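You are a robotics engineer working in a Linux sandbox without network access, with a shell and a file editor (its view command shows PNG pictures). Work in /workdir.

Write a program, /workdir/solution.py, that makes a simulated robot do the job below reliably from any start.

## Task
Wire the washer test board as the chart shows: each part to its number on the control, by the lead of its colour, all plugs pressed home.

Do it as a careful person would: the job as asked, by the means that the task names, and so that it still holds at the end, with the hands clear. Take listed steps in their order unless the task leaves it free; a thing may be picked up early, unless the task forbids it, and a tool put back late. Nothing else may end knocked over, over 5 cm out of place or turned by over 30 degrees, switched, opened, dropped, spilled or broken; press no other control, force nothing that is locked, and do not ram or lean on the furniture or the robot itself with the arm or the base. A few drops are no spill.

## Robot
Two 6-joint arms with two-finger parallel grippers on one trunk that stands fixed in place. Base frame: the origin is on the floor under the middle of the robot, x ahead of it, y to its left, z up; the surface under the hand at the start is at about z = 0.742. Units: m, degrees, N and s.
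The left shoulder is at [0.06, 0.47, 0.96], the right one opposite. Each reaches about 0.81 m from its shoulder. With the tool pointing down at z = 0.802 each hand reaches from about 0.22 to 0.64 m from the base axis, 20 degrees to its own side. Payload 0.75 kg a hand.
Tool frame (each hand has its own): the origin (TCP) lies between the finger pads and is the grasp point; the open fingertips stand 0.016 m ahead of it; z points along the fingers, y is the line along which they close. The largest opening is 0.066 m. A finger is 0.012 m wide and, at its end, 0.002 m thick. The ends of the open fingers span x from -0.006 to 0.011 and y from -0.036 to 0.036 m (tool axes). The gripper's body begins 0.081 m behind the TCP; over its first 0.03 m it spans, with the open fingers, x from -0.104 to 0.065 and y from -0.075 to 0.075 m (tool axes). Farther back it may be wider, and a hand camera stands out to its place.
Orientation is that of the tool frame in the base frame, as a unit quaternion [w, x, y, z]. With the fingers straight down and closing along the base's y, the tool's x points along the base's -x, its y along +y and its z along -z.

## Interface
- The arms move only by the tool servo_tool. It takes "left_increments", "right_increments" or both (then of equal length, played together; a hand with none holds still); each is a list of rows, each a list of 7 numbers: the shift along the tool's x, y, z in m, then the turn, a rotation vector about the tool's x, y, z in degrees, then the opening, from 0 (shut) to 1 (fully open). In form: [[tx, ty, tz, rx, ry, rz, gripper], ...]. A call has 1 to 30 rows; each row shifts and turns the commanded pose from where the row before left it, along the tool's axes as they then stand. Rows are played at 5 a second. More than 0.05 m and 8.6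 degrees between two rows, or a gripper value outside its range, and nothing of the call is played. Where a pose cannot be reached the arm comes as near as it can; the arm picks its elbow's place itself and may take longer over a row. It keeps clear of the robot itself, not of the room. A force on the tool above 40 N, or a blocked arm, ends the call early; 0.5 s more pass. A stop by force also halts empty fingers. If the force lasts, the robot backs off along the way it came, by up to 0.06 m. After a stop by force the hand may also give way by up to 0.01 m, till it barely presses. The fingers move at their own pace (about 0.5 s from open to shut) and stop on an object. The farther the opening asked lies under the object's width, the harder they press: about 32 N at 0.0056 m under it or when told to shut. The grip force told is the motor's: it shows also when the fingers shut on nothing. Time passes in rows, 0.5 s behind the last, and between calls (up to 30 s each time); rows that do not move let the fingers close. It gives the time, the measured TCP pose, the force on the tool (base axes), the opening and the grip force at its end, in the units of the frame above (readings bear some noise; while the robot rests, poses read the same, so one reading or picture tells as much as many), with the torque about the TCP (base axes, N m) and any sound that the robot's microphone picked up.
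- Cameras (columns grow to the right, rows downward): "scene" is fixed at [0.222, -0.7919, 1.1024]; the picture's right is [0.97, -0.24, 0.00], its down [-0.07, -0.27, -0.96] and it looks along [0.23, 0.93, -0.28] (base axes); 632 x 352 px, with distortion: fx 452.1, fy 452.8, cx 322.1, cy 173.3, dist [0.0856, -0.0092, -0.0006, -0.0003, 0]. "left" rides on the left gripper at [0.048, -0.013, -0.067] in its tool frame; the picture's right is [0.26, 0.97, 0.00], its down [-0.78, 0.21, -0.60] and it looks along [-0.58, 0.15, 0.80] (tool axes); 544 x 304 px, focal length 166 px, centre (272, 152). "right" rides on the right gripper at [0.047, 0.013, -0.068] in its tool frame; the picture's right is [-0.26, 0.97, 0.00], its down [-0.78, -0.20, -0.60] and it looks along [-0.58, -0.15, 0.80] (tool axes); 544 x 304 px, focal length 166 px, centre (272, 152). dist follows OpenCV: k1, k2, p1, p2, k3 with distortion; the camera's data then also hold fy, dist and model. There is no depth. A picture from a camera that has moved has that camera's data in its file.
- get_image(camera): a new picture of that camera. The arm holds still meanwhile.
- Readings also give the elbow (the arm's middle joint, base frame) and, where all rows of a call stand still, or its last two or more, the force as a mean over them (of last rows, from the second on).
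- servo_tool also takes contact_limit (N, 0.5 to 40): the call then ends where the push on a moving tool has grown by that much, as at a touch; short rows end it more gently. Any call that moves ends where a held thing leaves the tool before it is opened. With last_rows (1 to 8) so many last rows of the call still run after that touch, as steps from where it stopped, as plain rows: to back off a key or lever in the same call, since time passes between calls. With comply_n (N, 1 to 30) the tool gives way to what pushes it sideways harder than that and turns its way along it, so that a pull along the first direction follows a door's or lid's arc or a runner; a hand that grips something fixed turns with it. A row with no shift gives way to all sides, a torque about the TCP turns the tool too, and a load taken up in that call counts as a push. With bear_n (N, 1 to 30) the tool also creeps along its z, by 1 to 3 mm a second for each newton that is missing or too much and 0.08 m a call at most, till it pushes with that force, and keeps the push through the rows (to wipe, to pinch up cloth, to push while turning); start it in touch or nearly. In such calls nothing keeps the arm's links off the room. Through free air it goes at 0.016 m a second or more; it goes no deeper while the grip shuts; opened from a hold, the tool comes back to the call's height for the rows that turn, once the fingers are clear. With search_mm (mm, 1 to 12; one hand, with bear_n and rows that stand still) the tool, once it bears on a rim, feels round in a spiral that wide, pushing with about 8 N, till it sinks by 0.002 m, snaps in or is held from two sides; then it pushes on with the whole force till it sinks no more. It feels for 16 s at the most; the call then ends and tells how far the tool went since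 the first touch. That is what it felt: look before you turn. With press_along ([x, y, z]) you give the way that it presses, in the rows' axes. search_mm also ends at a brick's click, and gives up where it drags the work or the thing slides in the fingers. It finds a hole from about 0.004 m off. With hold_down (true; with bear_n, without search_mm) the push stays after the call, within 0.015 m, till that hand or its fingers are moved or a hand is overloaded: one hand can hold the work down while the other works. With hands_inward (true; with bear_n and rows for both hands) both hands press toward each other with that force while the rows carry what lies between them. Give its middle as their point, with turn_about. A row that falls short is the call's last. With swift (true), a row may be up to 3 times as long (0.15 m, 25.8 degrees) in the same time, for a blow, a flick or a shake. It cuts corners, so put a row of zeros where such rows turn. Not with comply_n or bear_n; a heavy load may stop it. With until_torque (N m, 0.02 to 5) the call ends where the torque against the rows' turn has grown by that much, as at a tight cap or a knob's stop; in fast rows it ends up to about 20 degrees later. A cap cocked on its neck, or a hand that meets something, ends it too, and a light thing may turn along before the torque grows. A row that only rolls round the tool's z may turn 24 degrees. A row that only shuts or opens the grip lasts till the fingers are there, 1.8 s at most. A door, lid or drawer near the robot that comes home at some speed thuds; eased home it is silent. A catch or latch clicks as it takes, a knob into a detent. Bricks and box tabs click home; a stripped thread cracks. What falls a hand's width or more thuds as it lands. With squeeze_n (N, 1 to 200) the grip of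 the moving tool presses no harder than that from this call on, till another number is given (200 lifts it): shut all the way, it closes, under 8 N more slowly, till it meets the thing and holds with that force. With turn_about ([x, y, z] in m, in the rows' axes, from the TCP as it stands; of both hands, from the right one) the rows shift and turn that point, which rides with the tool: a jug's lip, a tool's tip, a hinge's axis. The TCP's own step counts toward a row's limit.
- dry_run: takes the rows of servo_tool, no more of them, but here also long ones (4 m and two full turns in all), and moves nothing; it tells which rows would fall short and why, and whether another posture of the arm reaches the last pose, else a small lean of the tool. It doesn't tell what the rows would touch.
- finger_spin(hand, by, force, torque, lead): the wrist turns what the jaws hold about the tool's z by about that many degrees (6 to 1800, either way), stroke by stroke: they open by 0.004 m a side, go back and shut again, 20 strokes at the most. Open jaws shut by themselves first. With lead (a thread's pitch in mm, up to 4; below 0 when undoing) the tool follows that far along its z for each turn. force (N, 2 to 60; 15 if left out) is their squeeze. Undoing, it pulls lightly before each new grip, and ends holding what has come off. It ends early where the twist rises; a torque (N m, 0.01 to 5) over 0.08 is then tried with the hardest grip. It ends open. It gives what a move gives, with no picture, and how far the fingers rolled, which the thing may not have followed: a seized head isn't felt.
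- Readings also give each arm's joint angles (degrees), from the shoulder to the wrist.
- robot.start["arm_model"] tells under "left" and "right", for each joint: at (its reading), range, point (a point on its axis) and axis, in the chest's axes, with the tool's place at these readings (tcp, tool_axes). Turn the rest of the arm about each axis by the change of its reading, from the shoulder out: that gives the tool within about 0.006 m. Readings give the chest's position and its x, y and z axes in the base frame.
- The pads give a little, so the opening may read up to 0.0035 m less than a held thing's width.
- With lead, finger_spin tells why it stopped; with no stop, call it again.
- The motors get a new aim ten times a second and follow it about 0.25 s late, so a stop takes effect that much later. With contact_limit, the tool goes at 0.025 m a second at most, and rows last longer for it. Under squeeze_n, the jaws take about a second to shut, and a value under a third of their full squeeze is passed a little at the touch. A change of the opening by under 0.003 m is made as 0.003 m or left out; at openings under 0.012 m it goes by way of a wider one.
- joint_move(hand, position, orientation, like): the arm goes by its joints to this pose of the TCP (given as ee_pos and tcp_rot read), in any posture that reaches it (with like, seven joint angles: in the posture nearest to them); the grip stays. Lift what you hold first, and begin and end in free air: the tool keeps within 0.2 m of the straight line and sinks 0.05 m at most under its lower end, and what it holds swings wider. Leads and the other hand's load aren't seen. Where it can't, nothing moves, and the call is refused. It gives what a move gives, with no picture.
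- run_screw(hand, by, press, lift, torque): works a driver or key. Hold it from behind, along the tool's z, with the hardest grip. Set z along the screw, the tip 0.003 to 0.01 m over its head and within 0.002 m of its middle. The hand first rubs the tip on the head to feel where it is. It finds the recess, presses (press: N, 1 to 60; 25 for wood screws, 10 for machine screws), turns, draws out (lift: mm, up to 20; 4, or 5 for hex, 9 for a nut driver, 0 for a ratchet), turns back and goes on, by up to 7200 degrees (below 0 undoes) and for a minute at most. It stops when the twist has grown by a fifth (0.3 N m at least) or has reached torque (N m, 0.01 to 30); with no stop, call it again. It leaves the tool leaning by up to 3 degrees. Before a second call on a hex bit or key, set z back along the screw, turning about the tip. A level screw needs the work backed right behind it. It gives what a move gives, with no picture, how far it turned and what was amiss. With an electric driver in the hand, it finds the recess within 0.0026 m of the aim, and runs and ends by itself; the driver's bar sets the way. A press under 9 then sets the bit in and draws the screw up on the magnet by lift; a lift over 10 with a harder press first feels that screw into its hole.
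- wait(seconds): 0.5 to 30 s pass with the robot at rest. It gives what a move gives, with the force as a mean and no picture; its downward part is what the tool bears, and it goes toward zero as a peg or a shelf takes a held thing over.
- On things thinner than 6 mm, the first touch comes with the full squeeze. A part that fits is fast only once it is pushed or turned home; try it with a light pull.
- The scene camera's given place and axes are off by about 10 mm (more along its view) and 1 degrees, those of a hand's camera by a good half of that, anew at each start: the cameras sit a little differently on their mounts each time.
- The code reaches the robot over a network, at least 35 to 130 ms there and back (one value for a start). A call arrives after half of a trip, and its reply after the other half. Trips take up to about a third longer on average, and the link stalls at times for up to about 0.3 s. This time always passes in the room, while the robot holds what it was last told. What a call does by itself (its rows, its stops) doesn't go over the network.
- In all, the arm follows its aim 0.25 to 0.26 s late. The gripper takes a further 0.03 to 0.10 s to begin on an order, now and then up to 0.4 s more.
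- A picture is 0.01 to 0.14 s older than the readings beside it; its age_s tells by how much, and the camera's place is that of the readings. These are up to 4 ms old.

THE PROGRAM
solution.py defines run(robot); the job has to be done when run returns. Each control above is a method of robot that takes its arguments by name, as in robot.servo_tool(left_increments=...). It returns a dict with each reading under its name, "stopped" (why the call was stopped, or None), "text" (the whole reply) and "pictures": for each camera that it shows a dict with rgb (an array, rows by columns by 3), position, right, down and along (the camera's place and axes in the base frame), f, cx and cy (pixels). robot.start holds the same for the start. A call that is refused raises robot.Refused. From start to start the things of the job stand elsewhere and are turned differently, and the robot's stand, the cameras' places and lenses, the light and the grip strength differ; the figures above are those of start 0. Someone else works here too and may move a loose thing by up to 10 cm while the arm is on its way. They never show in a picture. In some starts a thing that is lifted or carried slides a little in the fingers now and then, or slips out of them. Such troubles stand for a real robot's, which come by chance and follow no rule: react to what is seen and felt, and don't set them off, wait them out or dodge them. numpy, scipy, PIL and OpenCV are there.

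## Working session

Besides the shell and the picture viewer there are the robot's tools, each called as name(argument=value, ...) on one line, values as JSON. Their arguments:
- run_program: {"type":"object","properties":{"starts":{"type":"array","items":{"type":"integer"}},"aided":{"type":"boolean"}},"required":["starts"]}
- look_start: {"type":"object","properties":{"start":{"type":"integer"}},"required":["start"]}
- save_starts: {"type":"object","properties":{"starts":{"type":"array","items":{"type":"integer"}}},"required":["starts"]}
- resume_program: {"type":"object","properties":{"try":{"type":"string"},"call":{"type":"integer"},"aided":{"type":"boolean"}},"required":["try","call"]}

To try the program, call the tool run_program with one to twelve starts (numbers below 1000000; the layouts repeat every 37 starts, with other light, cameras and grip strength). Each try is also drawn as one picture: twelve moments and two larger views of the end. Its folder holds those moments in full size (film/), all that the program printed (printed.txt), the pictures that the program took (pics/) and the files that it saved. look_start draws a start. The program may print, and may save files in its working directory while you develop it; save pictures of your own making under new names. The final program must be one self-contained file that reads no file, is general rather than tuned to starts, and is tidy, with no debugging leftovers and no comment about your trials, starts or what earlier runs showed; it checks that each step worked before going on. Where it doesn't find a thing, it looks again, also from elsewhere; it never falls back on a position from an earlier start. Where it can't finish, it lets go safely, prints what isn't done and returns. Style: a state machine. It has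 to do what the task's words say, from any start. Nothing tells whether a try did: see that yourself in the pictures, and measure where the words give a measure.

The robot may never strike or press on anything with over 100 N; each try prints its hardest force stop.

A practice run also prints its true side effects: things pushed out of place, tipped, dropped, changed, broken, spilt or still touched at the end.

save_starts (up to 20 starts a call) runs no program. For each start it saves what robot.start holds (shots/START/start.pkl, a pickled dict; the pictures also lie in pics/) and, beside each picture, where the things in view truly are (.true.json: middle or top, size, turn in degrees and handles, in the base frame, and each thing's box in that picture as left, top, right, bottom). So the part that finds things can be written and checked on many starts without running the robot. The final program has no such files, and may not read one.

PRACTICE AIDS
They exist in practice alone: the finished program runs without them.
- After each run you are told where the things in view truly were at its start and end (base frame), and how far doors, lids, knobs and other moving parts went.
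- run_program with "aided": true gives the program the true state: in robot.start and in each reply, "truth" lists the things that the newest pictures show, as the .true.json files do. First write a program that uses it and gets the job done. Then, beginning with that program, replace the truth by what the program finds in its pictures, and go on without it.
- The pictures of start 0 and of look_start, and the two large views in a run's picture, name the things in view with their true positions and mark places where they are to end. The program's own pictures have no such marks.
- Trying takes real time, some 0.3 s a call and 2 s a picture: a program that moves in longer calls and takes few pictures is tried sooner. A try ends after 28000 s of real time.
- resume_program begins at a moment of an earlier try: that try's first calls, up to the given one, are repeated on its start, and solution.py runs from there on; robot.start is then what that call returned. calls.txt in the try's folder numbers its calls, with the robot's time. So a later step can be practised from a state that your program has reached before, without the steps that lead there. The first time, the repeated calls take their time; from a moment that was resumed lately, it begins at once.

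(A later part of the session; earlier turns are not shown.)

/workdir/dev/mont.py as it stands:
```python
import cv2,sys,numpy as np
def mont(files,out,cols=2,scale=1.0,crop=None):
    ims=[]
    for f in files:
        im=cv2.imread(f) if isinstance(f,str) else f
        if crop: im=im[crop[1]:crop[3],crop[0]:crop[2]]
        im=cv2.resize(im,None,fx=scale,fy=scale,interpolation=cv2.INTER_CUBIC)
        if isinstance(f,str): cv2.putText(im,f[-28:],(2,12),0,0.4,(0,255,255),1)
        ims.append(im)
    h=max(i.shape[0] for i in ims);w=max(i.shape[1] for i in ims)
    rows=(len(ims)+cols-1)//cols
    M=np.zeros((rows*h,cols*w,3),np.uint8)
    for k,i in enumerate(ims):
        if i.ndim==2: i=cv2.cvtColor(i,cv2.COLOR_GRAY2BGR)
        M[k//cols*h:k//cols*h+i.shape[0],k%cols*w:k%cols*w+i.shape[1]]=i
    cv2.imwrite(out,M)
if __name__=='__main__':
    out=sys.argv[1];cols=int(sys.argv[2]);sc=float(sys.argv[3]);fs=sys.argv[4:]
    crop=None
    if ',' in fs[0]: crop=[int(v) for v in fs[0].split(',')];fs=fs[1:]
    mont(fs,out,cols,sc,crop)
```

```bash
cd /workdir; ls runs runs/003_start0 runs/003_start0/*/ | head -80; cut -c1-420 runs/003_start0/printed.txt | head -60; head -5 runs/003_start0/calls.txt | cut -c1-300
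```

```text
runs:
003_start0

runs/003_start0:
calls.txt
film
film.png
log.pkl
pics
printed.txt
solution.py

runs/003_start0/film/:
00_0s.png
01_5s.png
02_5s.png
03_9s.png
04_15s.png
05_15s.png
06_16s.png
07_16s.png
08_23s.png
09_24s.png
10_24s.png
11_25s.png

runs/003_start0/pics/:
000_left.json
000_left.png
000_right.json
000_right.png
000_scene.json
000_scene.png
005_right.json
005_right.png
010_right.json
010_right.png
012_right.json
012_right.png
014_right.json
014_right.png
015_scene.json
015_scene.png
017_right.json
017_right.png
020_right.json
020_right.png
023_right.json
023_right.png
025_right.json
025_right.png
026_scene.json
026_scene.png
028_right.json
028_right.png
031_right.json
031_right.png
033_right.json
033_right.png
034_scene.json
034_scene.png
right t 0.8 cmd [ 0.3437 -0.0712  0.9654] err mm [0.1 0.2 0. ] deg [0. 0. 0.] F [1.0, 1.7, 0.4] gap 0.066 q [54.5, 28.5, 0.0, 67.2, 0.1, 85.5, 53.9] None []
right t 1.5 cmd [ 0.3437 -0.0712  0.9654] err mm [0.1 0.2 0. ] deg [0. 0. 0.] F [1.5, 1.9, 0.6] gap 0.066 q [54.5, 28.5, 0.0, 67.2, 0.1, 85.5, 53.9] None []
right t 2.3 cmd [ 0.3437 -0.0712  0.9654] err mm [0.1 0.2 0. ] deg [0. 0. 0.] F [1.8, 2.2, 0.7] gap 0.066 q [54.5, 28.5, 0.0, 67.2, 0.1, 85.5, 53.9] None []
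time: 2.3
left_ee_pos: [0.3324, 0.3178, 1.0533]
left_tcp_rot: [-0.008, 0.001, 1.0, 0.004]
left_contact_force: [-0.3, -0.8, 0.1]
left_mean force: [0.41, -0.9, 0.06]
left_ft_torque: [0.01, -0.02, 0.07]
left_finger_gap: 0.066
left_gripper_force: 0.0
left_joint angles: [29.2, -8.2, 0.0, 100.6, 0.1, 88.7, 29.0]
left_elbow: [0.0739, 0.4619, 1.2651]
right_ee_pos: [0.3438, -0.071, 0.9654]
right_tcp_rot: [-0.007, -0.004, 1.0, -0.009]
right_contact_force: [1.8, 2.2, 0.7]
right_mean force: [1.04, 1.47, 0.66]
right_ft_torque: [-0.08, -0.03, -0.04]
right_finger_gap: 0.066
right_gripper_force: 0.2
right_joint angles: [54.5, 28.5, 0.0, 67.2, 0.1, 85.5, 53.9]
right_elbow: [0.1742, -0.3109, 1.1951]
right joints allow a turn about the tool's z of: [120.0, -230.0]
chest position: [0.0, -0.0, 0.96]
chest axes: [[1.0, 0.0, 0.0], [0.0, 1.0, 0.0], [0.0, 0.0, 1.0]]
dict_keys(['stopped', 'text', 'time', 'left_ee_pos', 'left_tcp_rot', 'left_contact_force', 'left_mean force', 'left_ft_torque', 'left_finger_gap', 'left_gripper_force', 'left_joint angles', 'left_elbow', 'right_ee_pos', 'right_tcp_rot', 'right_contact_force', 'right_mean force', 'right_ft_torque', 'right_finger_gap', 'right_gripper_force', 'right_joint angles', 'right_elbow', "right joints allow a turn about the tool
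right t 3.9 cmd [0.4  0.05 0.92] err mm [-17.4 -41.2  18. ] deg [-0.2  0.1  0.3] F [-3.8, -4.7, -0.3] gap 0.066 q [56.0, 58.6, 0.0, 17.4, 0.0, 104.3, 55.7] None []
taken dict_keys(['stopped', 'text', 'taken', 'truth', 'pictures', 'tag', 'cam'])
[{'name': 'yellow lead', 'centre': [0.561, 0.438, 0.744], 'corners': [[0.52, 0.362, 0.748], [0.567, 0.352, 0.748], [0.593, 0.496, 0.744], [0.555, 0.505, 0.744]], 'top_z': 0.748}, {'name': 'yellow plug', 'centre': [0.516, 0.343, 0.748], 'size': [0.018, 0.012, 0.041], 'yaw': 168.0, 'tilt': 90, 'foot_top_z': [0.742, 0.754]}, {'name': 'yellow plug', 'centre': [0.563, 0.333, 0.748], 'size': [0.018, 0.012, 0.041], 'yaw': 1
right t 4.7 cmd [0.4  0.05 0.92] err mm [-17.4 -41.2  18. ] deg [-0.2  0.1  0.3] F [-3.8, -5.3, 0.5] gap 0.066 q [56.0, 58.7, 0.0, 17.3, 0.0, 104.3, 55.7] None []
right t 5.5 cmd [0.4  0.05 0.92] err mm [-17.4 -41.2  18. ] deg [-0.2  0.1  0.3] F [-3.3, -6.4, 0.0] gap 0.066 q [56.0, 58.7, 0.0, 17.3, 0.0, 104.3, 55.7] None []
right t 6.2 cmd [0.42 0.05 0.88] err mm [-40.1 -40.4  55.9] deg [ -0.2 -23.9   0.6] F [-2.0, -2.5, 0.3] gap 0.066 q [56.0, 60.5, 0.0, 14.2, 0.8, 106.3, 55.7] None []
right t 7.1 cmd [0.46 0.05 0.84] err mm [-78.3 -41.8  94.1] deg [ -0.4 -23.9   0.4] F [-2.6, -2.3, 0.2] gap 0.066 q [55.8, 60.7, 0.0, 14.1, 0.8, 106.3, 55.7] None []
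right t 8.6 cmd [ 0.41 -0.02  0.82] err mm [-64.  -41.1  67.1] deg [ -1.  -23.4   0.5] F [4.1, 6.1, 0.0] gap 0.066 q [54.7, 34.3, 0.0, 72.7, 0.8, 74.8, 54.3] None []
right t 9.9 cmd [0.52 0.02 0.82] err mm [-76.3 -44.  118.3] deg [ -0.  -23.2  -0.1] F [-7.0, -8.4, -2.2] gap 0.066 q [52.8, 47.0, 0.0, 40.7, -10.5, 84.4, 53.2] None []
right t 11.1 cmd [0.45 0.   0.86] err mm [-83.7 -44.4  81.9] deg [ -0.7 -22.8   0.6] F [3.7, 6.6, -0.5] gap 0.066 q [61.8, 28.1, 0.0, 75.6, -22.1, 67.3, 68.2] None []
right t 12.7 cmd [ 0.4  -0.18  0.84] err mm [-70.9 -44.3  67.4] deg [  0.  -23.4  -0.2] F [2.8, 3.3, -1.0] gap 0.066 q [52.3, 0.6, 0.0, 123.6, -26.7, 44.4, 69.9] None []
right t 14.9 cmd [ 0.39  -0.17   0.785] err mm [-49.9 -42.8  72.9] deg [ -0.  -23.9   0.7] F [-1.1, -1.5, 1.6] gap 0.066 q [52.2, 9.2, 0.0, 124.1, -32.6, 35.9, 134.3] None []
right t 16.4 cmd [ 0.39  -0.17   0.785] err mm [-48.1 -45.6  70.8] deg [  0.6 -23.4   0.4] F [-1.5, -4.3, 0.8] gap 0.066 q [64.1, 22.6, 0.0, 114.4, -52.1, 64.5, 160.1] None []
right t 19.5 cmd [ 0.39 -0.17  0.8 ] err mm [-57.5 -43.9  62.5] deg [ -0.6 -23.5   0.4] F [-0.7, 0.0, -3.7] gap 0.066 q [53.2, 8.1, 0.0, 124.5, -32.0, 37.8, 46.6] None []
right t 22.5 cmd [ 0.39 -0.17  0.8 ] err mm [-55.3 -44.4  65.1] deg [ -0.  -23.4  -0.1] F [0.6, 2.0, -2.2] gap 0.066 q [52.6, 7.7, 0.0, 124.4, -31.2, 37.5, -46.1] None []
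right t 24.4 cmd [ 0.4   -0.185  0.79 ] err mm [-53.6 -43.5  73.7] deg [  0.1 -23.9   0.4] F [-4.7, -1.3, 0.8] gap 0.066 q [22.2, 11.4, 0.0, 125.6, 53.9, 45.5, -148.4] None []
real 19.509824991226196
1 0.8 s servo_tool
2 1.5 s servo_tool
3 2.3 s servo_tool
4 3.9 s servo_tool
5 3.9 s get_image
```

```bash
cd /workdir; python3 dev/mont.py view/a.png 3 1.15 runs/003_start0/pics/0{05,14,17,20,23,25,28,31,33}_right.png;  python3 dev/mont.py view/b.png 1 2.5 shots/19/pics/000_scene.png
python3 -c "
import pickle,numpy as np
for s in range(0,40,4):
    d=pickle.load(open(f'shots/{s}/start.pkl','rb'))
    m=d['arm_model']['left'];P=np.array(m['point'])
    print(s,d['chest position'],P[1],[round(np.linalg.norm(P[i]-P[j]),4) for i,j in [(1,3),(3,5)]],round(np.linalg.norm(P[5]-m['tcp']),4),[(d['pictures'][c]['f'],d['pictures'][c]['rgb'].shape[:2]) for c in ['left','right','scene']])
"
```

```text
0 [0.0, -0.0, 0.96] [0.06 0.47 0.  ] [np.float64(0.3058), np.float64(0.3)] 0.1997 [(166.3, (304, 544)), (166.3, (304, 544)), (452.1, (352, 632))]
4 [0.0002, -0.0, 0.9599] [0.06 0.47 0.  ] [np.float64(0.3058), np.float64(0.3)] 0.1998 [(166.3, (304, 544)), (166.3, (304, 544)), (454.2, (352, 632))]
8 [0.0002, -0.0, 0.96] [0.06 0.47 0.  ] [np.float64(0.3059), np.float64(0.3)] 0.1997 [(166.3, (304, 544)), (166.3, (304, 544)), (469.1, (352, 632))]
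12 [-0.0001, -0.0001, 0.9601] [0.06 0.47 0.  ] [np.float64(0.3058), np.float64(0.3)] 0.1998 [(166.3, (304, 544)), (166.3, (304, 544)), (440.1, (352, 632))]
16 [-0.0001, 0.0001, 0.9599] [0.06 0.47 0.  ] [np.float64(0.3058), np.float64(0.3)] 0.1998 [(166.3, (304, 544)), (166.3, (304, 544)), (466.6, (352, 632))]
20 [0.0, 0.0, 0.9599] [0.06 0.47 0.  ] [np.float64(0.3058), np.float64(0.2999)] 0.1997 [(166.3, (304, 544)), (166.3, (304, 544)), (469.1, (352, 632))]
24 [-0.0002, -0.0002, 0.9601] [0.06 0.47 0.  ] [np.float64(0.3058), np.float64(0.3)] 0.1997 [(166.3, (304, 544)), (166.3, (304, 544)), (420.4, (352, 632))]
28 [0.0001, 0.0, 0.9601] [0.06 0.47 0.  ] [np.float64(0.3059), np.float64(0.3)] 0.1997 [(166.3, (304, 544)), (166.3, (304, 544)), (432.9, (352, 632))]
32 [-0.0001, -0.0001, 0.96] [0.06 0.47 0.  ] [np.float64(0.3058), np.float64(0.3)] 0.1998 [(166.3, (304, 544)), (166.3, (304, 544)), (406.7, (352, 632))]
36 [-0.0, 0.0002, 0.96] [0.06 0.47 0.  ] [np.float64(0.3058), np.float64(0.3)] 0.1997 [(166.3, (304, 544)), (166.3, (304, 544)), (469.1, (352, 632))]
```

View /workdir/view/a.png

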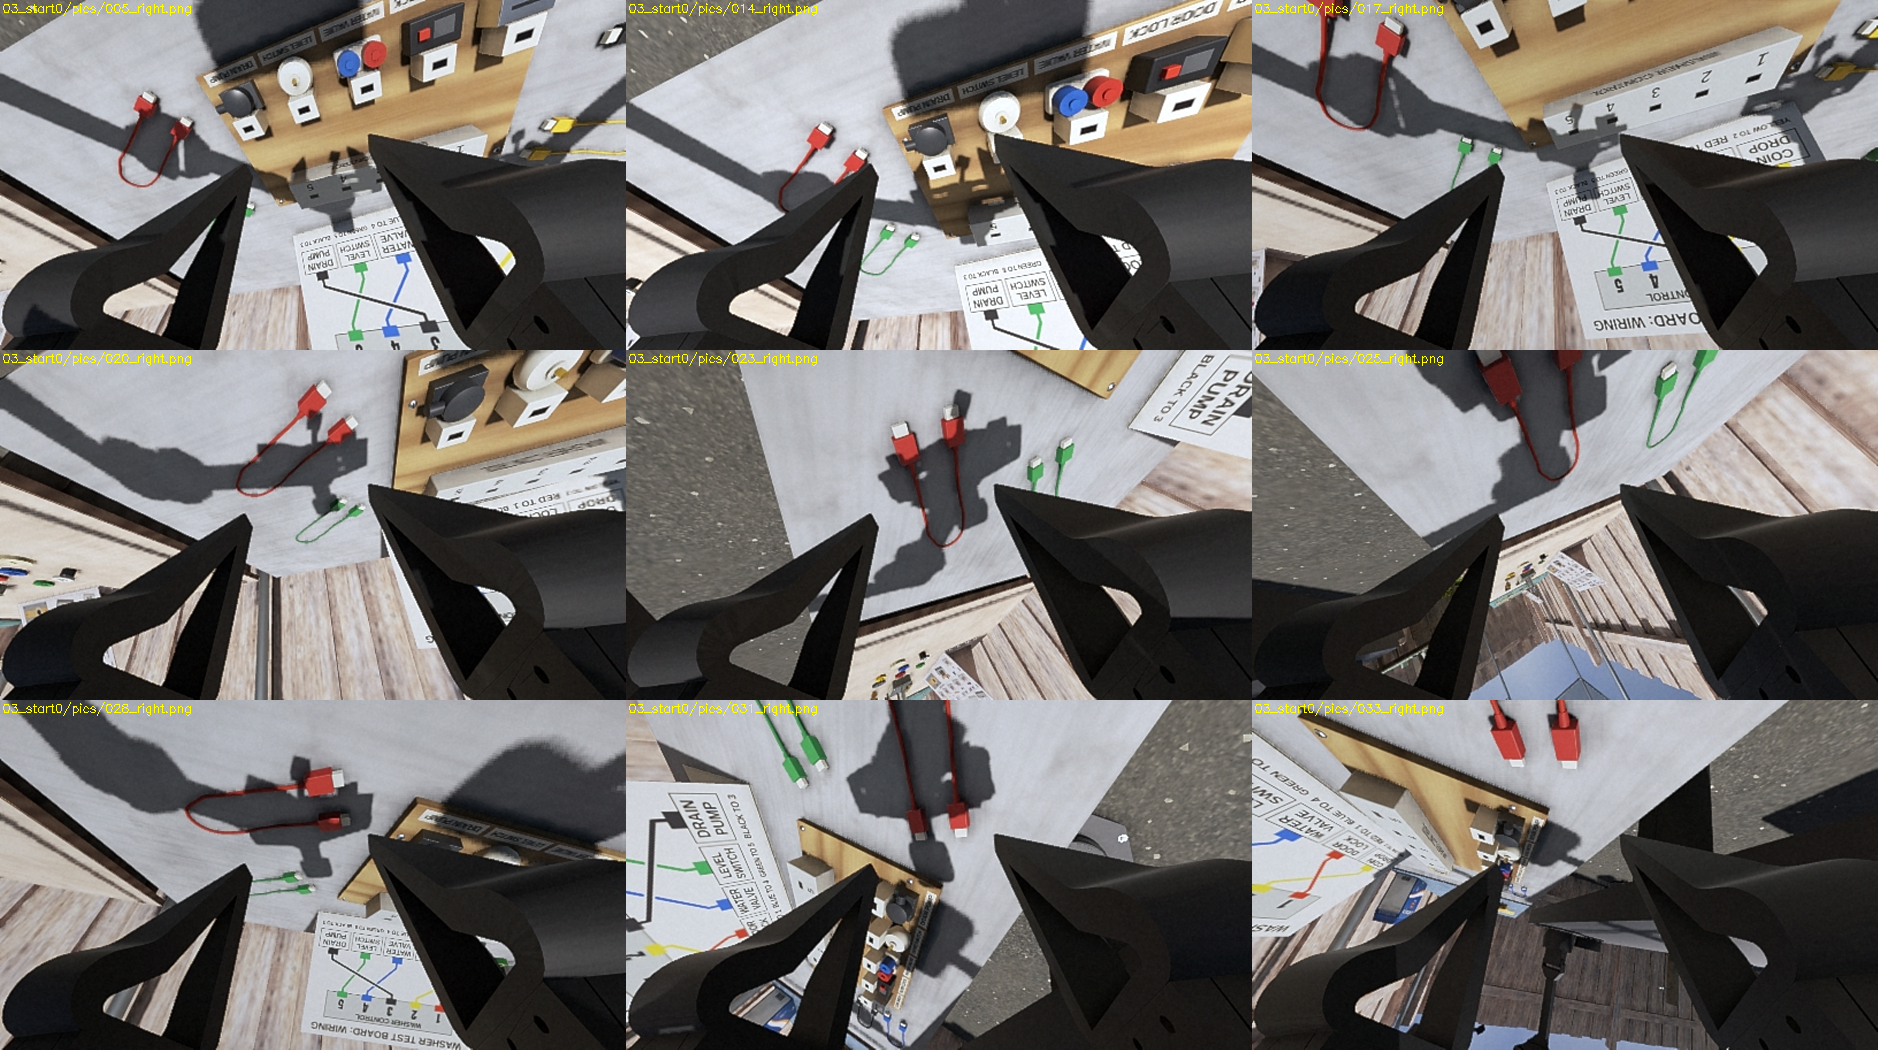

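View /workdir/view/b.png

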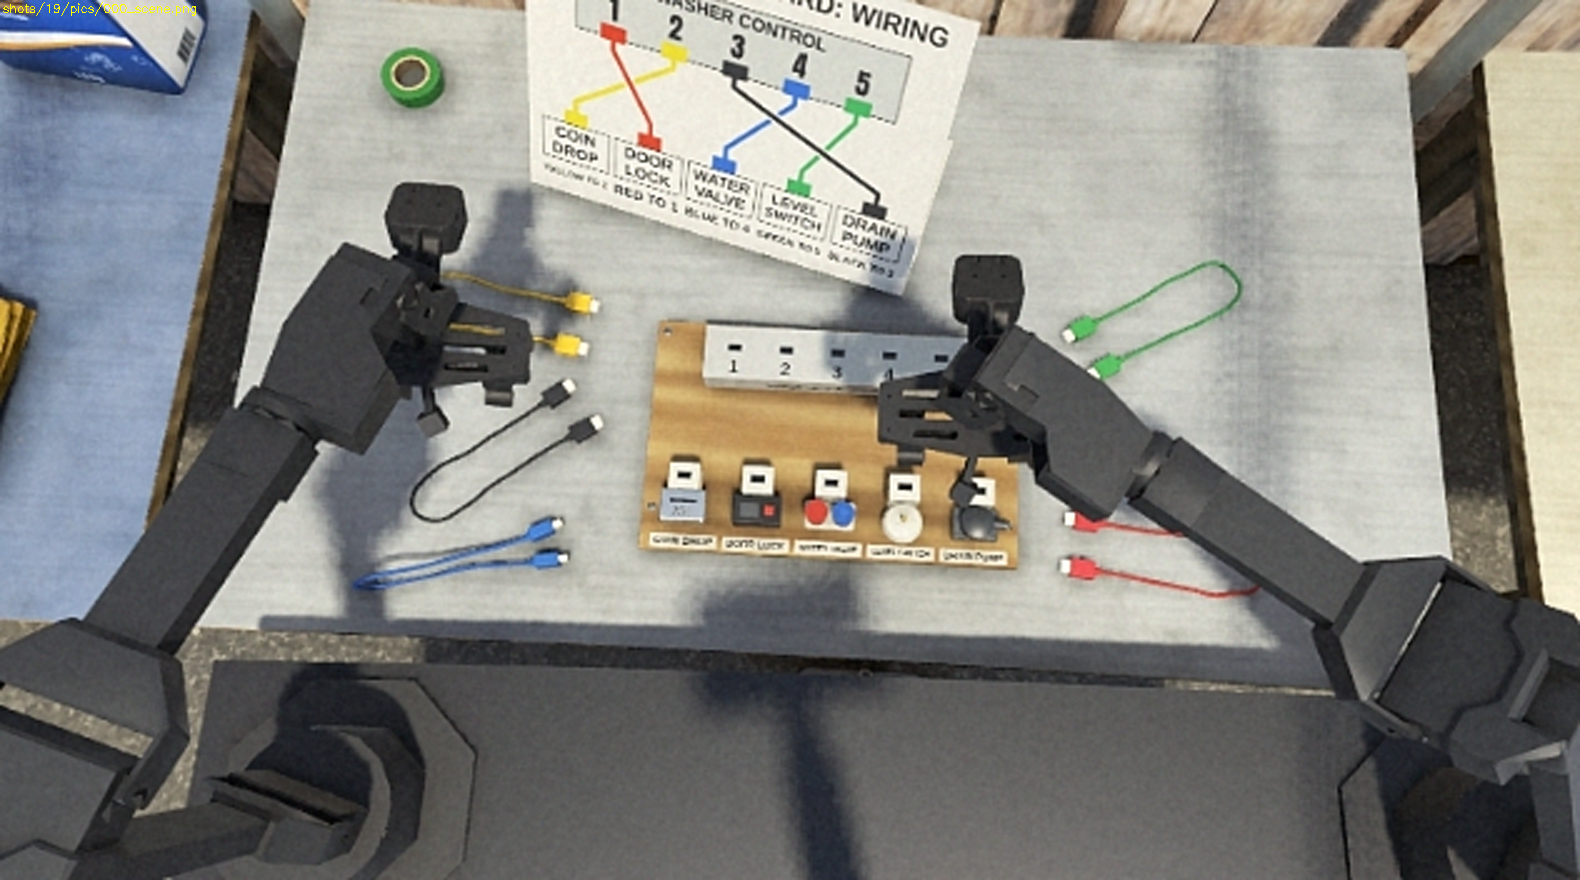

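```bash
cd /workdir; cat > dev/kin.py <<'E'
import numpy as np
from scipy.spatial.transform import Rotation as Rot
def q2R(q): return Rot.from_quat([q[1],q[2],q[3],q[0]]).as_matrix()
def R2q(R):
    q=Rot.from_matrix(R).as_quat(); return [float(q[3]),float(q[0]),float(q[1]),float(q[2])]
def rx(d):
    c,s=np.cos(np.radians(d)),np.sin(np.radians(d)); return np.array([[1,0,0],[0,c,-s],[0,s,c]])
def ry(d):
    c,s=np.cos(np.radians(d)),np.sin(np.radians(d)); return np.array([[c,0,s],[0,1,0],[-s,0,c]])
def rz(d):
    c,s=np.cos(np.radians(d)),np.sin(np.radians(d)); return np.array([[c,-s,0],[s,c,0],[0,0,1]])
DOWN=np.diag([-1.,1,-1])
def toolR(yaw,tilt): return rz(yaw)@ry(-tilt)@DOWN
SH={'left':np.array([.06,.47,.96]),'right':np.array([.06,-.47,.96])}
SG={'left':-1,'right':1}
L1,L2,L3,OFF=0.30585,0.3,0.19973,11.227
def fk(h,q):
    s=SG[h]; A=rz(s*q[0])
    e=SH[h]+A@ry(q[1]+OFF)@[0,0,L1]
    B=A@ry(q[1]+q[2]); w=e+B[:,2]*L2
    R=B@rz(s*q[3])@ry(q[4])@rz(s*q[5])
    return w+R[:,2]*L3,R
def ik(h,p,R,flip=False):
    s=SG[h]; w=p-R[:,2]*L3-SH[h]; d=np.linalg.norm(w)
    if d>L1+L2-1e-4: return None
    yaw=np.degrees(np.arctan2(w[1],w[0]))
    bend=np.degrees(np.arccos((d*d-L1*L1-L2*L2)/(2*L1*L2)))
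    up=np.degrees(np.arctan2(np.hypot(w[0],w[1]),w[2])-np.arccos((d*d+L1*L1-L2*L2)/(2*d*L1)))
    M=(rz(yaw)@ry(up+bend)).T@R
    f=-1 if flip else 1
    a=np.degrees(np.arctan2(f*M[1,2],f*M[0,2])); b=f*np.degrees(np.arccos(np.clip(M[2,2],-1,1))); c=np.degrees(np.arctan2(f*M[2,1],-f*M[2,0]))
    return np.array([s*yaw,up-OFF,bend+OFF,s*a,b,s*c])
def q6(j): return np.array([j[0],j[1],*j[3:]],float)
E
cat > dev/bot0.py <<'E'
import pickle,time
class Bot:
    def __init__(s,robot):
        s.r=robot; s.last=robot.start; s.log=[]
        s.grip={h:1.0 if s.last[h+'_finger_gap']>0.03 else 0.0 for h in ('left','right')}
    def pose(s,h): return np.array(s.last[h+'_ee_pos']),q2R(s.last[h+'_tcp_rot'])
    def rows(s,h,p,R,step=0.04,ang=8,n=None):
        p0,R0=s.pose(h)
        rv=Rot.from_matrix(R0.T@R).as_rotvec()
        n=n or max(1,int(np.ceil(max(np.linalg.norm(p-p0)/step,np.degrees(np.linalg.norm(rv))/ang))))
        out=[]
        for i in range(n):
            Ri=R0@Rot.from_rotvec(rv*i/n).as_matrix()
            out.append([*map(float,Ri.T@(p-p0)/n),*map(float,np.degrees(rv)/n),s.grip[h]])
        return out
    def move(s,h,p,R=None,step=0.04,ang=8,hold=0,**kw):
        p=np.array(p,float)
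        if R is None: R=s.pose(h)[1]
        rows=s.rows(h,p,R,step,ang)+[[0,0,0,0,0,0,s.grip[h]]]*hold
        for i in range(0,len(rows),30):
            s.last=s.r.servo_tool(**{h+'_increments':rows[i:i+30]},**kw)
        s.rep(h,p,R)
    def rel(s,h,d,**kw): s.move(h,s.pose(h)[0]+d,**kw)
    def rep(s,h,p,R):
        a,A=s.pose(h)
        print(h[0],'t',s.last['time'],'at',a.round(4),'err',((a-p)*1000).round(1),np.degrees(Rot.from_matrix(A@R.T).as_rotvec()).round(1),'F',s.last[h+'_contact_force'],'gap',s.last[h+'_finger_gap'],'q',q6(s.last[h+'_joint angles']),s.last['stopped'] or '')
        known=('time','left_','right_','chest','left j','right j','stopped')
        ex=[l for l in s.last['text'].split('\n') if not l.startswith(known)]
        if ex: print('   >>',ex)
    def pic(s,c,tag=''):
        r=s.r.get_image(camera=c); r['tag']=tag; r['cam']=c; r['state']={k:v for k,v in s.last.items() if k not in('pictures','truth')}; s.log.append(r); return r
    def save(s,name='log.pkl'):
        pickle.dump(s.log,open(name,'wb'))
np.set_printoptions(suppress=True,linewidth=200)
E
cd dev; python3 -c "
from kin import *
import pickle
for s in range(3):
    d=pickle.load(open(f'../shots/{s}/start.pkl','rb'))
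    for h in SH:
        m=d['arm_model'][h];q=q6(m['at']);p,R=fk(h,q)
        print((p-d[h+'_ee_pos']).round(4),np.degrees(Rot.from_matrix(R.T@q2R(d[h+'_tcp_rot'])).as_rotvec()).round(2),(ik(h,p,R)-q).round(2))
        c=d['pictures'][h];print(R.T@(c['position']-p),(R.T@np.c_[c['right'],c['down'],c['along']]).T.round(4).tolist())
"; cd ..; cat dev/kin.py dev/bot0.py > solution.py; cat >> solution.py <<'E'
def run(robot):
    b=Bot(robot)
    h='right'
    b.move(h,[0.36,-0.2,0.9],toolR(0,0))
    for ax in range(3):
        print('axis',ax)
        for sg in (1,-1):
            for i in range(5): b.rel(h,np.eye(3)[ax]*0.001*sg)
    print(robot.dry_run(right_increments=[[0,0,0,0,0,0,1],[0,0.5,0,0,0,0,1]]))
    h='left'
    for p,y,t in [([.40,.12,.90],-30,0),([.42,.13,.84],0,0),([.42,.13,.84],-90,0),([.50,.15,.83],0,10),([.45,.08,.83],-40,20),([.40,.2,.83],-150,0),([.40,.2,.83],60,0),([.37,.06,.83],-20,10)]:
        print(ik(h,np.array(p),toolR(y,t)))
        b.move(h,p,toolR(y,t)); b.pic(h)
    b.move(h,[.35,.33,.9],toolR(0,0))
    for p,y,t in [([.36,.35,.775],0,0),([.36,.35,.775],-90,0),([.36,.35,.775],90,20)]:
        b.move(h,[p[0],p[1],.83],toolR(y,t));b.move(h,p,toolR(y,t)); b.pic(h)
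    b.move(h,[.35,.33,.9],toolR(0,0))
    h='right'
    for p,y,t in [([.40,-.06,.84],0,0),([.40,-.06,.84],90,0),([.48,-.04,.83],20,20),([.43,0,.83],40,20)]:
        print(ik(h,np.array(p),toolR(y,t)))
        b.move(h,p,toolR(y,t)); b.pic(h)
    b.save()
E
```

```text
[-0.0001 -0.0002  0.0001] [ 0.06 -0.09 -0.03] [-0.  0.  0. -0.  0. -0.]
[ 0.04792107 -0.01283836 -0.06564291] [[0.2591, 0.9658, -0.0011], [-0.7741, 0.207, -0.5984], [-0.5777, 0.1558, 0.8013]]
[-0.      0.     -0.0001] [ 0.01 -0.08  0.12] [ 0. -0.  0. -0. -0.  0.]
[ 0.04716717  0.01263632 -0.06757036] [[-0.2545, 0.967, -0.0015], [-0.775, -0.2049, -0.5978], [-0.5785, -0.151, 0.8017]]
[-0.     -0.     -0.0001] [ 0.06  0.02 -0.08] [ 0. -0.  0. -0. -0.  0.]
[ 0.04736067 -0.01254337 -0.0663006 ] [[0.2573, 0.9664, 0.0001], [-0.7753, 0.2065, -0.5968], [-0.5767, 0.1535, 0.8024]]
[-0.     -0.0002 -0.0001] [-0.04  0.01  0.02] [ 0. -0. -0.  0.  0.  0.]
[ 0.04710823  0.01295022 -0.06758654] [[-0.2569, 0.9664, -0.0002], [-0.7753, -0.2062, -0.5969], [-0.577, -0.1532, 0.8023]]
[-0.0002  0.0002  0.    ] [ 0.09 -0.01  0.07] [-0.  0.  0. -0. -0.  0.]
[ 0.0469416  -0.0128916  -0.06629512] [[0.2553, 0.9669, 0.0023], [-0.775, 0.206, -0.5975], [-0.5782, 0.1507, 0.8018]]
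[ 0.      0.0001 -0.0001] [ 0.01 -0.08  0.08] [ 0. -0.  0.  0.  0.  0.]
[ 0.04721316  0.0125412  -0.06768353] [[-0.2584, 0.966, 0.0014], [-0.7746, -0.2064, -0.5979], [-0.5773, -0.1556, 0.8016]]
```

run_program(starts=[0], aided=true)

```text
start 0: the program ran to its end; ended at 68 s after 67 calls; force stops 0; side effects: none; picture: runs/004_start0/film.png
truly, at the start (base frame, m): yellow lead middle [0.561, 0.438, 0.744]; yellow plug middle [0.516, 0.343, 0.748], turned 168.0 degrees; yellow plug middle [0.563, 0.333, 0.748], turned 168.0 degrees; red lead middle [0.433, -0.283, 0.744]; red plug middle [0.358, -0.209, 0.748], turned 32.0 degrees; red plug middle [0.398, -0.184, 0.748], turned 32.0 degrees; blue lead middle [0.28, 0.435, 0.744]; blue plug middle [0.279, 0.329, 0.748], turned -167.0 degrees; blue plug middle [0.326, 0.34, 0.748], turned -167.0 degrees; green lead middle [0.638, -0.256, 0.744]; green plug middle [0.548, -0.2, 0.748], turned 45.0 degrees; green plug middle [0.582, -0.166, 0.748], turned 45.0 degrees; black lead middle [0.385, 0.461, 0.744]; black plug middle [0.363, 0.357, 0.748], turned -179.0 degrees; black plug middle [0.411, 0.358, 0.748], turned -179.0 degrees
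truly, at the end (base frame, m): yellow lead middle [0.561, 0.438, 0.744]; yellow plug middle [0.516, 0.343, 0.748], turned 168.0 degrees; red lead middle [0.433, -0.283, 0.744]; red plug middle [0.358, -0.209, 0.748], turned 32.0 degrees; red plug middle [0.398, -0.184, 0.748], turned 32.0 degrees; blue lead middle [0.28, 0.435, 0.744]; blue plug middle [0.279, 0.329, 0.748], turned -167.0 degrees; blue plug middle [0.326, 0.34, 0.748], turned -167.0 degrees; green lead middle [0.638, -0.256, 0.744]; green plug middle [0.548, -0.2, 0.748], turned 45.0 degrees; green plug middle [0.582, -0.166, 0.748], turned 45.0 degrees; black lead middle [0.385, 0.461, 0.744]; black plug middle [0.363, 0.357, 0.748], turned -179.0 degrees; black plug middle [0.411, 0.358, 0.748], turned -179.0 degrees; wiring chart middle [0.737, 0.121, 0.874], turned -78.0 degrees
49.8 -132.   -68.5] [ -0.8  -0.8 145.2] F [4.0, -2.2, -2.0] gap 0.066 q [  39.    26.5   98.1   -0.9   55.  -175.4] 
   >> ['left hand out of reach, approached as far as the arm can: row 1 (row 1: joint 6 at its end (1 is at the shoulder); short by 0.009 m and 7.0 degrees)']
l t 44.5 at [0.3989 0.198  0.831 ] err [  38.9 -152.     1. ] [ -1.1  -1.2 144.7] F [5.6, -3.4, -2.2] gap 0.066 q [  39.2   26.4   98.4   -1.4   54.7 -175.4] 
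   >> ['left hand out of reach, approached as far as the arm can: row 1 (row 1: joint 6 at its end (1 is at the shoulder); short by 0.008 m and 7.0 degrees)']
l t 45.3 at [0.397  0.1968 0.831 ] err [  37.  -153.2   56. ] [ -1.2  -2.3 143.5] F [5.3, -3.2, -1.5] gap 0.066 q [  39.9   26.4   98.4   -2.4   55.  -175.2] 
   >> ['left hand out of reach, approached as far as the arm can: row 1 (row 1: joint 6 at its end (1 is at the shoulder); short by 0.009 m and 7.0 degrees)']
l t 49.3 at [0.3572 0.346  0.8329] err [-2.8 -4.   2.9] [-0.6 -0.2 -0.6] F [3.2, -1.5, -1.6] gap 0.066 q [ 22.4   9.7 125.5   0.7  44.4 -68.7] 
l t 50.3 at [0.3629 0.3483 0.7801] err [ 2.9 -1.7  5.1] [-0.6 -0.9  0.1] F [0.2, -0.9, 2.5] gap 0.066 q [ 21.9  18.4 126.7   0.1  33.9 -68.2] 
l t 55.5 at [0.3576 0.354  0.8283] err [-2.4  4.  -1.7] [ 0.4  0.5 -0.6] F [-3.6, 1.8, 1.2] gap 0.066 q [ 31.8  16.6 119.2 -20.4  57.3 134.2] 
l t 56.5 at [0.3611 0.3506 0.776 ] err [1.1 0.6 1. ] [0.2 0.4 0.6] F [-2.9, 1.3, 2.3] gap 0.066 q [ 31.8  25.1 119.1 -22.2  49.5 138.8] 
l t 59.5 at [0.345  0.33   0.8912] err [-5.   0.  -8.8] [0.3 0.7 0.6] F [0.5, -0.6, -2.6] gap 0.066 q [ 26.2   2.2 121.6  -0.1  57.1  26.7] 
[50.33215888 43.28467782 65.74699718  0.         70.968325   50.33215888]
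r t 60.9 at [ 0.399  -0.0636  0.8419] err [-1.  -3.6  1.9] [-0.1 -0.1  0.2] F [-5.1, -5.9, 1.9] gap 0.066 q [50.2 42.4 67.  -0.1 70.6 50. ] 
[ 50.33215888  43.28467782  65.74699718   0.          70.968325   -39.66784112]
r t 63.9 at [ 0.4032 -0.0591  0.8404] err [3.2 0.9 0.4] [-0.1 -0.2 -0.6] F [-6.1, -6.4, 0.5] gap 0.066 q [ 50.2  43.9  64.6  -0.3  71.6 -39. ] 
[ 48.81395588  46.70627232  63.71845642 -11.9922913   52.49974321  34.70248427]
r t 66.4 at [ 0.4787 -0.0406  0.8301] err [-1.3 -0.6  0.1] [-0.3  0.3  0.5] F [-6.1, -6.5, 0.8] gap 0.066 q [ 48.8  46.6  63.9 -11.5  52.8  33.8] 
[53.2937382  44.80449815 67.36511765 -6.02912054 48.48313931 16.52269268]
r t 67.6 at [ 0.4311 -0.0011  0.8201] err [ 1.1 -1.1 -9.9] [-0.7  0.2 -0.5] F [5.5, 7.7, -2.6] gap 0.066 q [53.3 46.  67.  -6.5 48.4 17.3]
```

```bash
cd /workdir; cut -c1-200 runs/004_start0/printed.txt | head -48; ls runs/004_start0/pics/*.png | tr '\n' ' '; python3 dev/mont.py view/a.png 3 1.15 $(ls runs/004_start0/pics/*.png | grep -v 000_)
```

```text
r t 1.4 at [ 0.3589 -0.1999  0.8966] err [-1.1  0.1 -3.4] [ 0.   0.7 -0.5] F [3.8, 4.9, -2.0] gap 0.066 q [ 41.9  15.5 101.6   0.5  63.4  42. ] 
axis 0
r t 2.1 at [ 0.3584 -0.2002  0.8964] err [-1.5 -0.3 -0.2] [0.  0.  0.3] F [1.3, 2.1, -2.6] gap 0.066 q [ 41.9  15.5 101.8   0.5  63.3  41.7] 
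r t 2.9 at [ 0.3586 -0.2005  0.8964] err [-0.8 -0.3  0. ] [-0.1  0.   0. ] F [-1.4, -1.0, -2.3] gap 0.066 q [ 41.8  15.5 101.8   0.5  63.4  41.7] 
r t 3.7 at [ 0.3597 -0.2002  0.8978] err [0.1 0.3 1.4] [ 0.2 -0.1 -0. ] F [-2.1, -1.4, -2.3] gap 0.066 q [ 41.8  15.5 101.5   0.5  63.5  41.6] 
r t 4.5 at [ 0.3611 -0.1995  0.899 ] err [0.4 0.7 1.2] [ 0.1 -0.1 -0. ] F [-2.4, -1.5, -1.4] gap 0.066 q [ 41.7  15.5 101.2   0.5  63.7  41.5] 
r t 5.2 at [ 0.3624 -0.2     0.9   ] err [ 0.3 -0.5  1. ] [-0.  -0.1 -0. ] F [-4.0, -2.4, -1.4] gap 0.066 q [ 41.5  15.5 101.    0.6  63.8  41.3] 
r t 6.0 at [ 0.3624 -0.2     0.9   ] err [1. 0. 0.] [0. 0. 0.] F [-1.1, -1.1, -0.8] gap 0.066 q [ 41.5  15.5 101.    0.6  63.8  41.3] 
r t 6.8 at [ 0.3624 -0.2     0.9   ] err [1. 0. 0.] [0. 0. 0.] F [-0.3, -1.0, -0.9] gap 0.066 q [ 41.5  15.5 101.    0.6  63.8  41.3] 
r t 7.5 at [ 0.3625 -0.1999  0.9   ] err [1.1 0.1 0. ] [ 0.1 -0.  -0. ] F [2.5, 1.8, -0.4] gap 0.066 q [ 41.5  15.5 101.    0.6  63.7  41.3] 
r t 8.3 at [ 0.3629 -0.1995  0.9   ] err [1.4 0.4 0. ] [0. 0. 0.] F [3.2, 1.7, 0.9] gap 0.066 q [ 41.5  15.5 101.    0.6  63.6  41.3] 
r t 9.1 at [ 0.3617 -0.2005  0.8988] err [-0.2 -1.  -1.2] [-0.1  0.1  0. ] F [4.2, 3.8, -0.8] gap 0.066 q [ 41.5  15.5 101.3   0.6  63.5  41.3] 
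axis 1
r t 9.8 at [ 0.3617 -0.2005  0.8988] err [ 0. -1.  0.] [0. 0. 0.] F [3.4, 3.2, -1.4] gap 0.066 q [ 41.5  15.5 101.3   0.6  63.5  41.3] 
r t 10.6 at [ 0.3613 -0.2     0.8988] err [-0.4 -0.5  0. ] [ 0.  -0.   0.1] F [1.4, 0.4, -0.7] gap 0.066 q [ 41.6  15.5 101.3   0.6  63.5  41.3] 
r t 11.4 at [ 0.3612 -0.2     0.8988] err [-0.1 -1.   0. ] [0. 0. 0.] F [-0.5, -1.0, -0.3] gap 0.066 q [ 41.6  15.5 101.3   0.6  63.5  41.3] 
r t 12.2 at [ 0.3603 -0.1989  0.8989] err [-0.9  0.1  0.1] [0. 0. 0.] F [-1.8, -3.4, -1.0] gap 0.066 q [ 41.8  15.4 101.2   0.6  63.6  41.5] 
r t 12.9 at [ 0.3595 -0.198   0.8993] err [-0.8 -0.1  0.4] [0. 0. 0.] F [-2.9, -3.0, -0.7] gap 0.066 q [ 42.   15.4 101.2   0.6  63.6  41.7] 
r t 13.7 at [ 0.3603 -0.1975  0.8998] err [0.8 1.5 0.5] [ 0.1 -0.1 -0. ] F [-1.5, -2.4, 0.0] gap 0.066 q [ 42.   15.4 101.    0.6  63.6  41.7] 
r t 14.5 at [ 0.3603 -0.1975  0.8998] err [0. 1. 0.] [0. 0. 0.] F [0.1, -1.5, -0.2] gap 0.066 q [ 42.   15.4 101.    0.6  63.6  41.7] 
r t 15.2 at [ 0.3604 -0.1975  0.8998] err [0.1 1.  0. ] [0. 0. 0.] F [2.3, 0.9, 0.4] gap 0.066 q [ 42.   15.4 101.    0.6  63.6  41.7] 
r t 16.0 at [ 0.3606 -0.1973  0.8998] err [0.2 1.2 0. ] [ 0.1 -0.  -0. ] F [2.5, 2.7, 0.2] gap 0.066 q [ 42.   15.5 101.    0.6  63.5  41.7] 
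r t 16.8 at [ 0.3603 -0.1975  0.8993] err [-0.3  0.8 -0.5] [-0.1  0.   0. ] F [3.9, 3.6, 0.2] gap 0.066 q [ 42.   15.5 101.2   0.6  63.5  41.7] 
axis 2
r t 17.6 at [ 0.3598 -0.1979  0.8988] err [-0.5 -0.4 -1.5] [-0.1 -0.   0. ] F [3.1, 3.5, -1.1] gap 0.066 q [ 42.   15.5 101.3   0.6  63.5  41.7] 
r t 18.3 at [ 0.3589 -0.1988  0.8987] err [-0.9 -0.9 -1.1] [-0.1  0.2  0. ] F [0.4, 2.0, -2.0] gap 0.066 q [ 42.   15.5 101.3   0.6  63.8  41.7] 
r t 19.1 at [ 0.3584 -0.1992  0.8987] err [-0.5 -0.4 -1. ] [-0.2  0.2  0. ] F [0.2, 0.8, -3.0] gap 0.066 q [ 42.   15.5 101.3   0.6  64.   41.7] 
r t 19.9 at [ 0.3585 -0.1995  0.8989] err [ 0.1 -0.3 -0.8] [-0.   0.1 -0. ] F [1.6, 2.6, -2.2] gap 0.066 q [ 42.   15.4 101.3   0.6  64.1  41.7] 
r t 20.6 at [ 0.3583 -0.1997  0.8989] err [-0.2 -0.2 -1. ] [-0.1  0.   0. ] F [2.0, 1.8, -3.2] gap 0.066 q [ 42.   15.4 101.3   0.6  64.2  41.7] 
r t 21.4 at [ 0.3583 -0.1997  0.8989] err [0. 0. 1.] [0. 0. 0.] F [1.9, 0.7, -2.0] gap 0.066 q [ 42.   15.4 101.3   0.6  64.2  41.7] 
r t 22.2 at [ 0.3585 -0.1995  0.8989] err [0.2 0.2 1. ] [ 0.1 -0.  -0. ] F [0.7, 1.2, -1.9] gap 0.066 q [ 42.   15.4 101.3   0.6  64.1  41.7] 
r t 22.9 at [ 0.3585 -0.1995  0.8989] err [0. 0. 1.] [0. 0. 0.] F [0.4, 0.6, -1.7] gap 0.066 q [ 42.   15.4 101.3   0.6  64.1  41.7] 
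r t 23.7 at [ 0.3591 -0.1985  0.8989] err [0.6 1.  1. ] [ 0.2 -0.3 -0. ] F [1.7, 2.8, -1.0] gap 0.066 q [ 42.   15.4 101.3   0.6  63.7  41.7] 
r t 24.5 at [ 0.3596 -0.1981  0.8989] err [0.5 0.4 1. ] [ 0.2 -0.2 -0. ] F [3.0, 3.2, 0.3] gap 0.066 q [ 42.   15.4 101.3   0.6  63.5  41.7] 
{'stopped': None, 'text': 'right hand would fall short: row 2 (row 2: the arm is stretched; short by 0.26 m and 0.0 degrees; no clear posture reaches the last pose from here)', 'right hand would fall 
[45.83031549 30.05845353 77.41824583 -0.         72.52330063 15.83031549]
l t 26.5 at [0.3999 0.1251 0.899 ] err [-0.1  5.1 -1. ] [0.6 0.2 0.5] F [-4.3, 5.1, -1.2] gap 0.066 q [45.5 29.8 78.  -0.3 72.8 16. ] 
[43.36342296 35.87797761 79.47308208 -0.         64.64894031 43.36342296]
l t 27.9 at [0.4213 0.1242 0.8446] err [ 1.3 -5.8  4.6] [-0.3 -0.3 -1. ] F [-3.4, 2.6, 2.2] gap 0.066 q [43.7 36.2 78.   0.  65.5 42.7] 
[ 43.36342296  35.87797761  79.47308208  -0.          64.64894031 -46.63657704]
l t 31.0 at [0.4199 0.1289 0.8347] err [-0.1 -1.1 -5.3] [ 0.  -0.2  0.6] F [3.1, -3.4, 0.8] gap 0.066 q [ 43.5  36.4  79.6  -0.1  64.  -45.9] 
[38.29126895 40.99701023 72.71891499 -7.24154413 58.60913067 41.65206641]
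l t 34.0 at [0.4974 0.1502 0.8318] err [-2.6  0.2  1.8] [ 0.2  0.4 -0.7] F [-6.6, 4.7, 1.5] gap 0.066 q [38.4 40.6 73.  -6.9 59.  40.8] 
[45.70550937 35.86784715 84.24994686 -3.0314189  40.01298839  7.68615096]
l t 35.9 at [0.454  0.0842 0.819 ] err [  4.    4.2 -11. ] [0.8 0.4 0.9] F [5.1, -5.9, -3.3] gap 0.066 q [45.2 37.3 83.8 -3.6 40.   8.6] 
[  38.45370922   26.70663854   98.16012864   -0.           55.13323282 -111.54629078]
l t 39.3 at [0.3999 0.1938 0.8314] err [-0.1 -6.2  1.4] [-0.7  0.   0.1] F [4.5, -4.6, -2.3] gap 0.066 q [  38.8   26.9   97.5    0.7   55.1 -111.5] 
[38.45370922 26.70663854 98.16012864 -0.         55.13323282 98.45370922]
runs/004_start0/pics/000_left.png runs/004_start0/pics/000_right.png runs/004_start0/pics/000_scene.png runs/004_start0/pics/039_left.png runs/004_start0/pics/041_left.png runs/004_start0/pics/043_left.png runs/004_start0/pics/046_left.png runs/004_start0/pics/048_left.png runs/004_start0/pics/051_left.png runs/004_start0/pics/053_left.png runs/004_start0/pics/055_left.png runs/004_start0/pics/060_left.png runs/004_start0/pics/064_left.png runs/004_start0/pics/068_left.png runs/004_start0/pics/072_right.png runs/004_start0/pics/074_right.png runs/004_start0/pics/077_right.png runs/004_start0/pics/079_right.png 
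```

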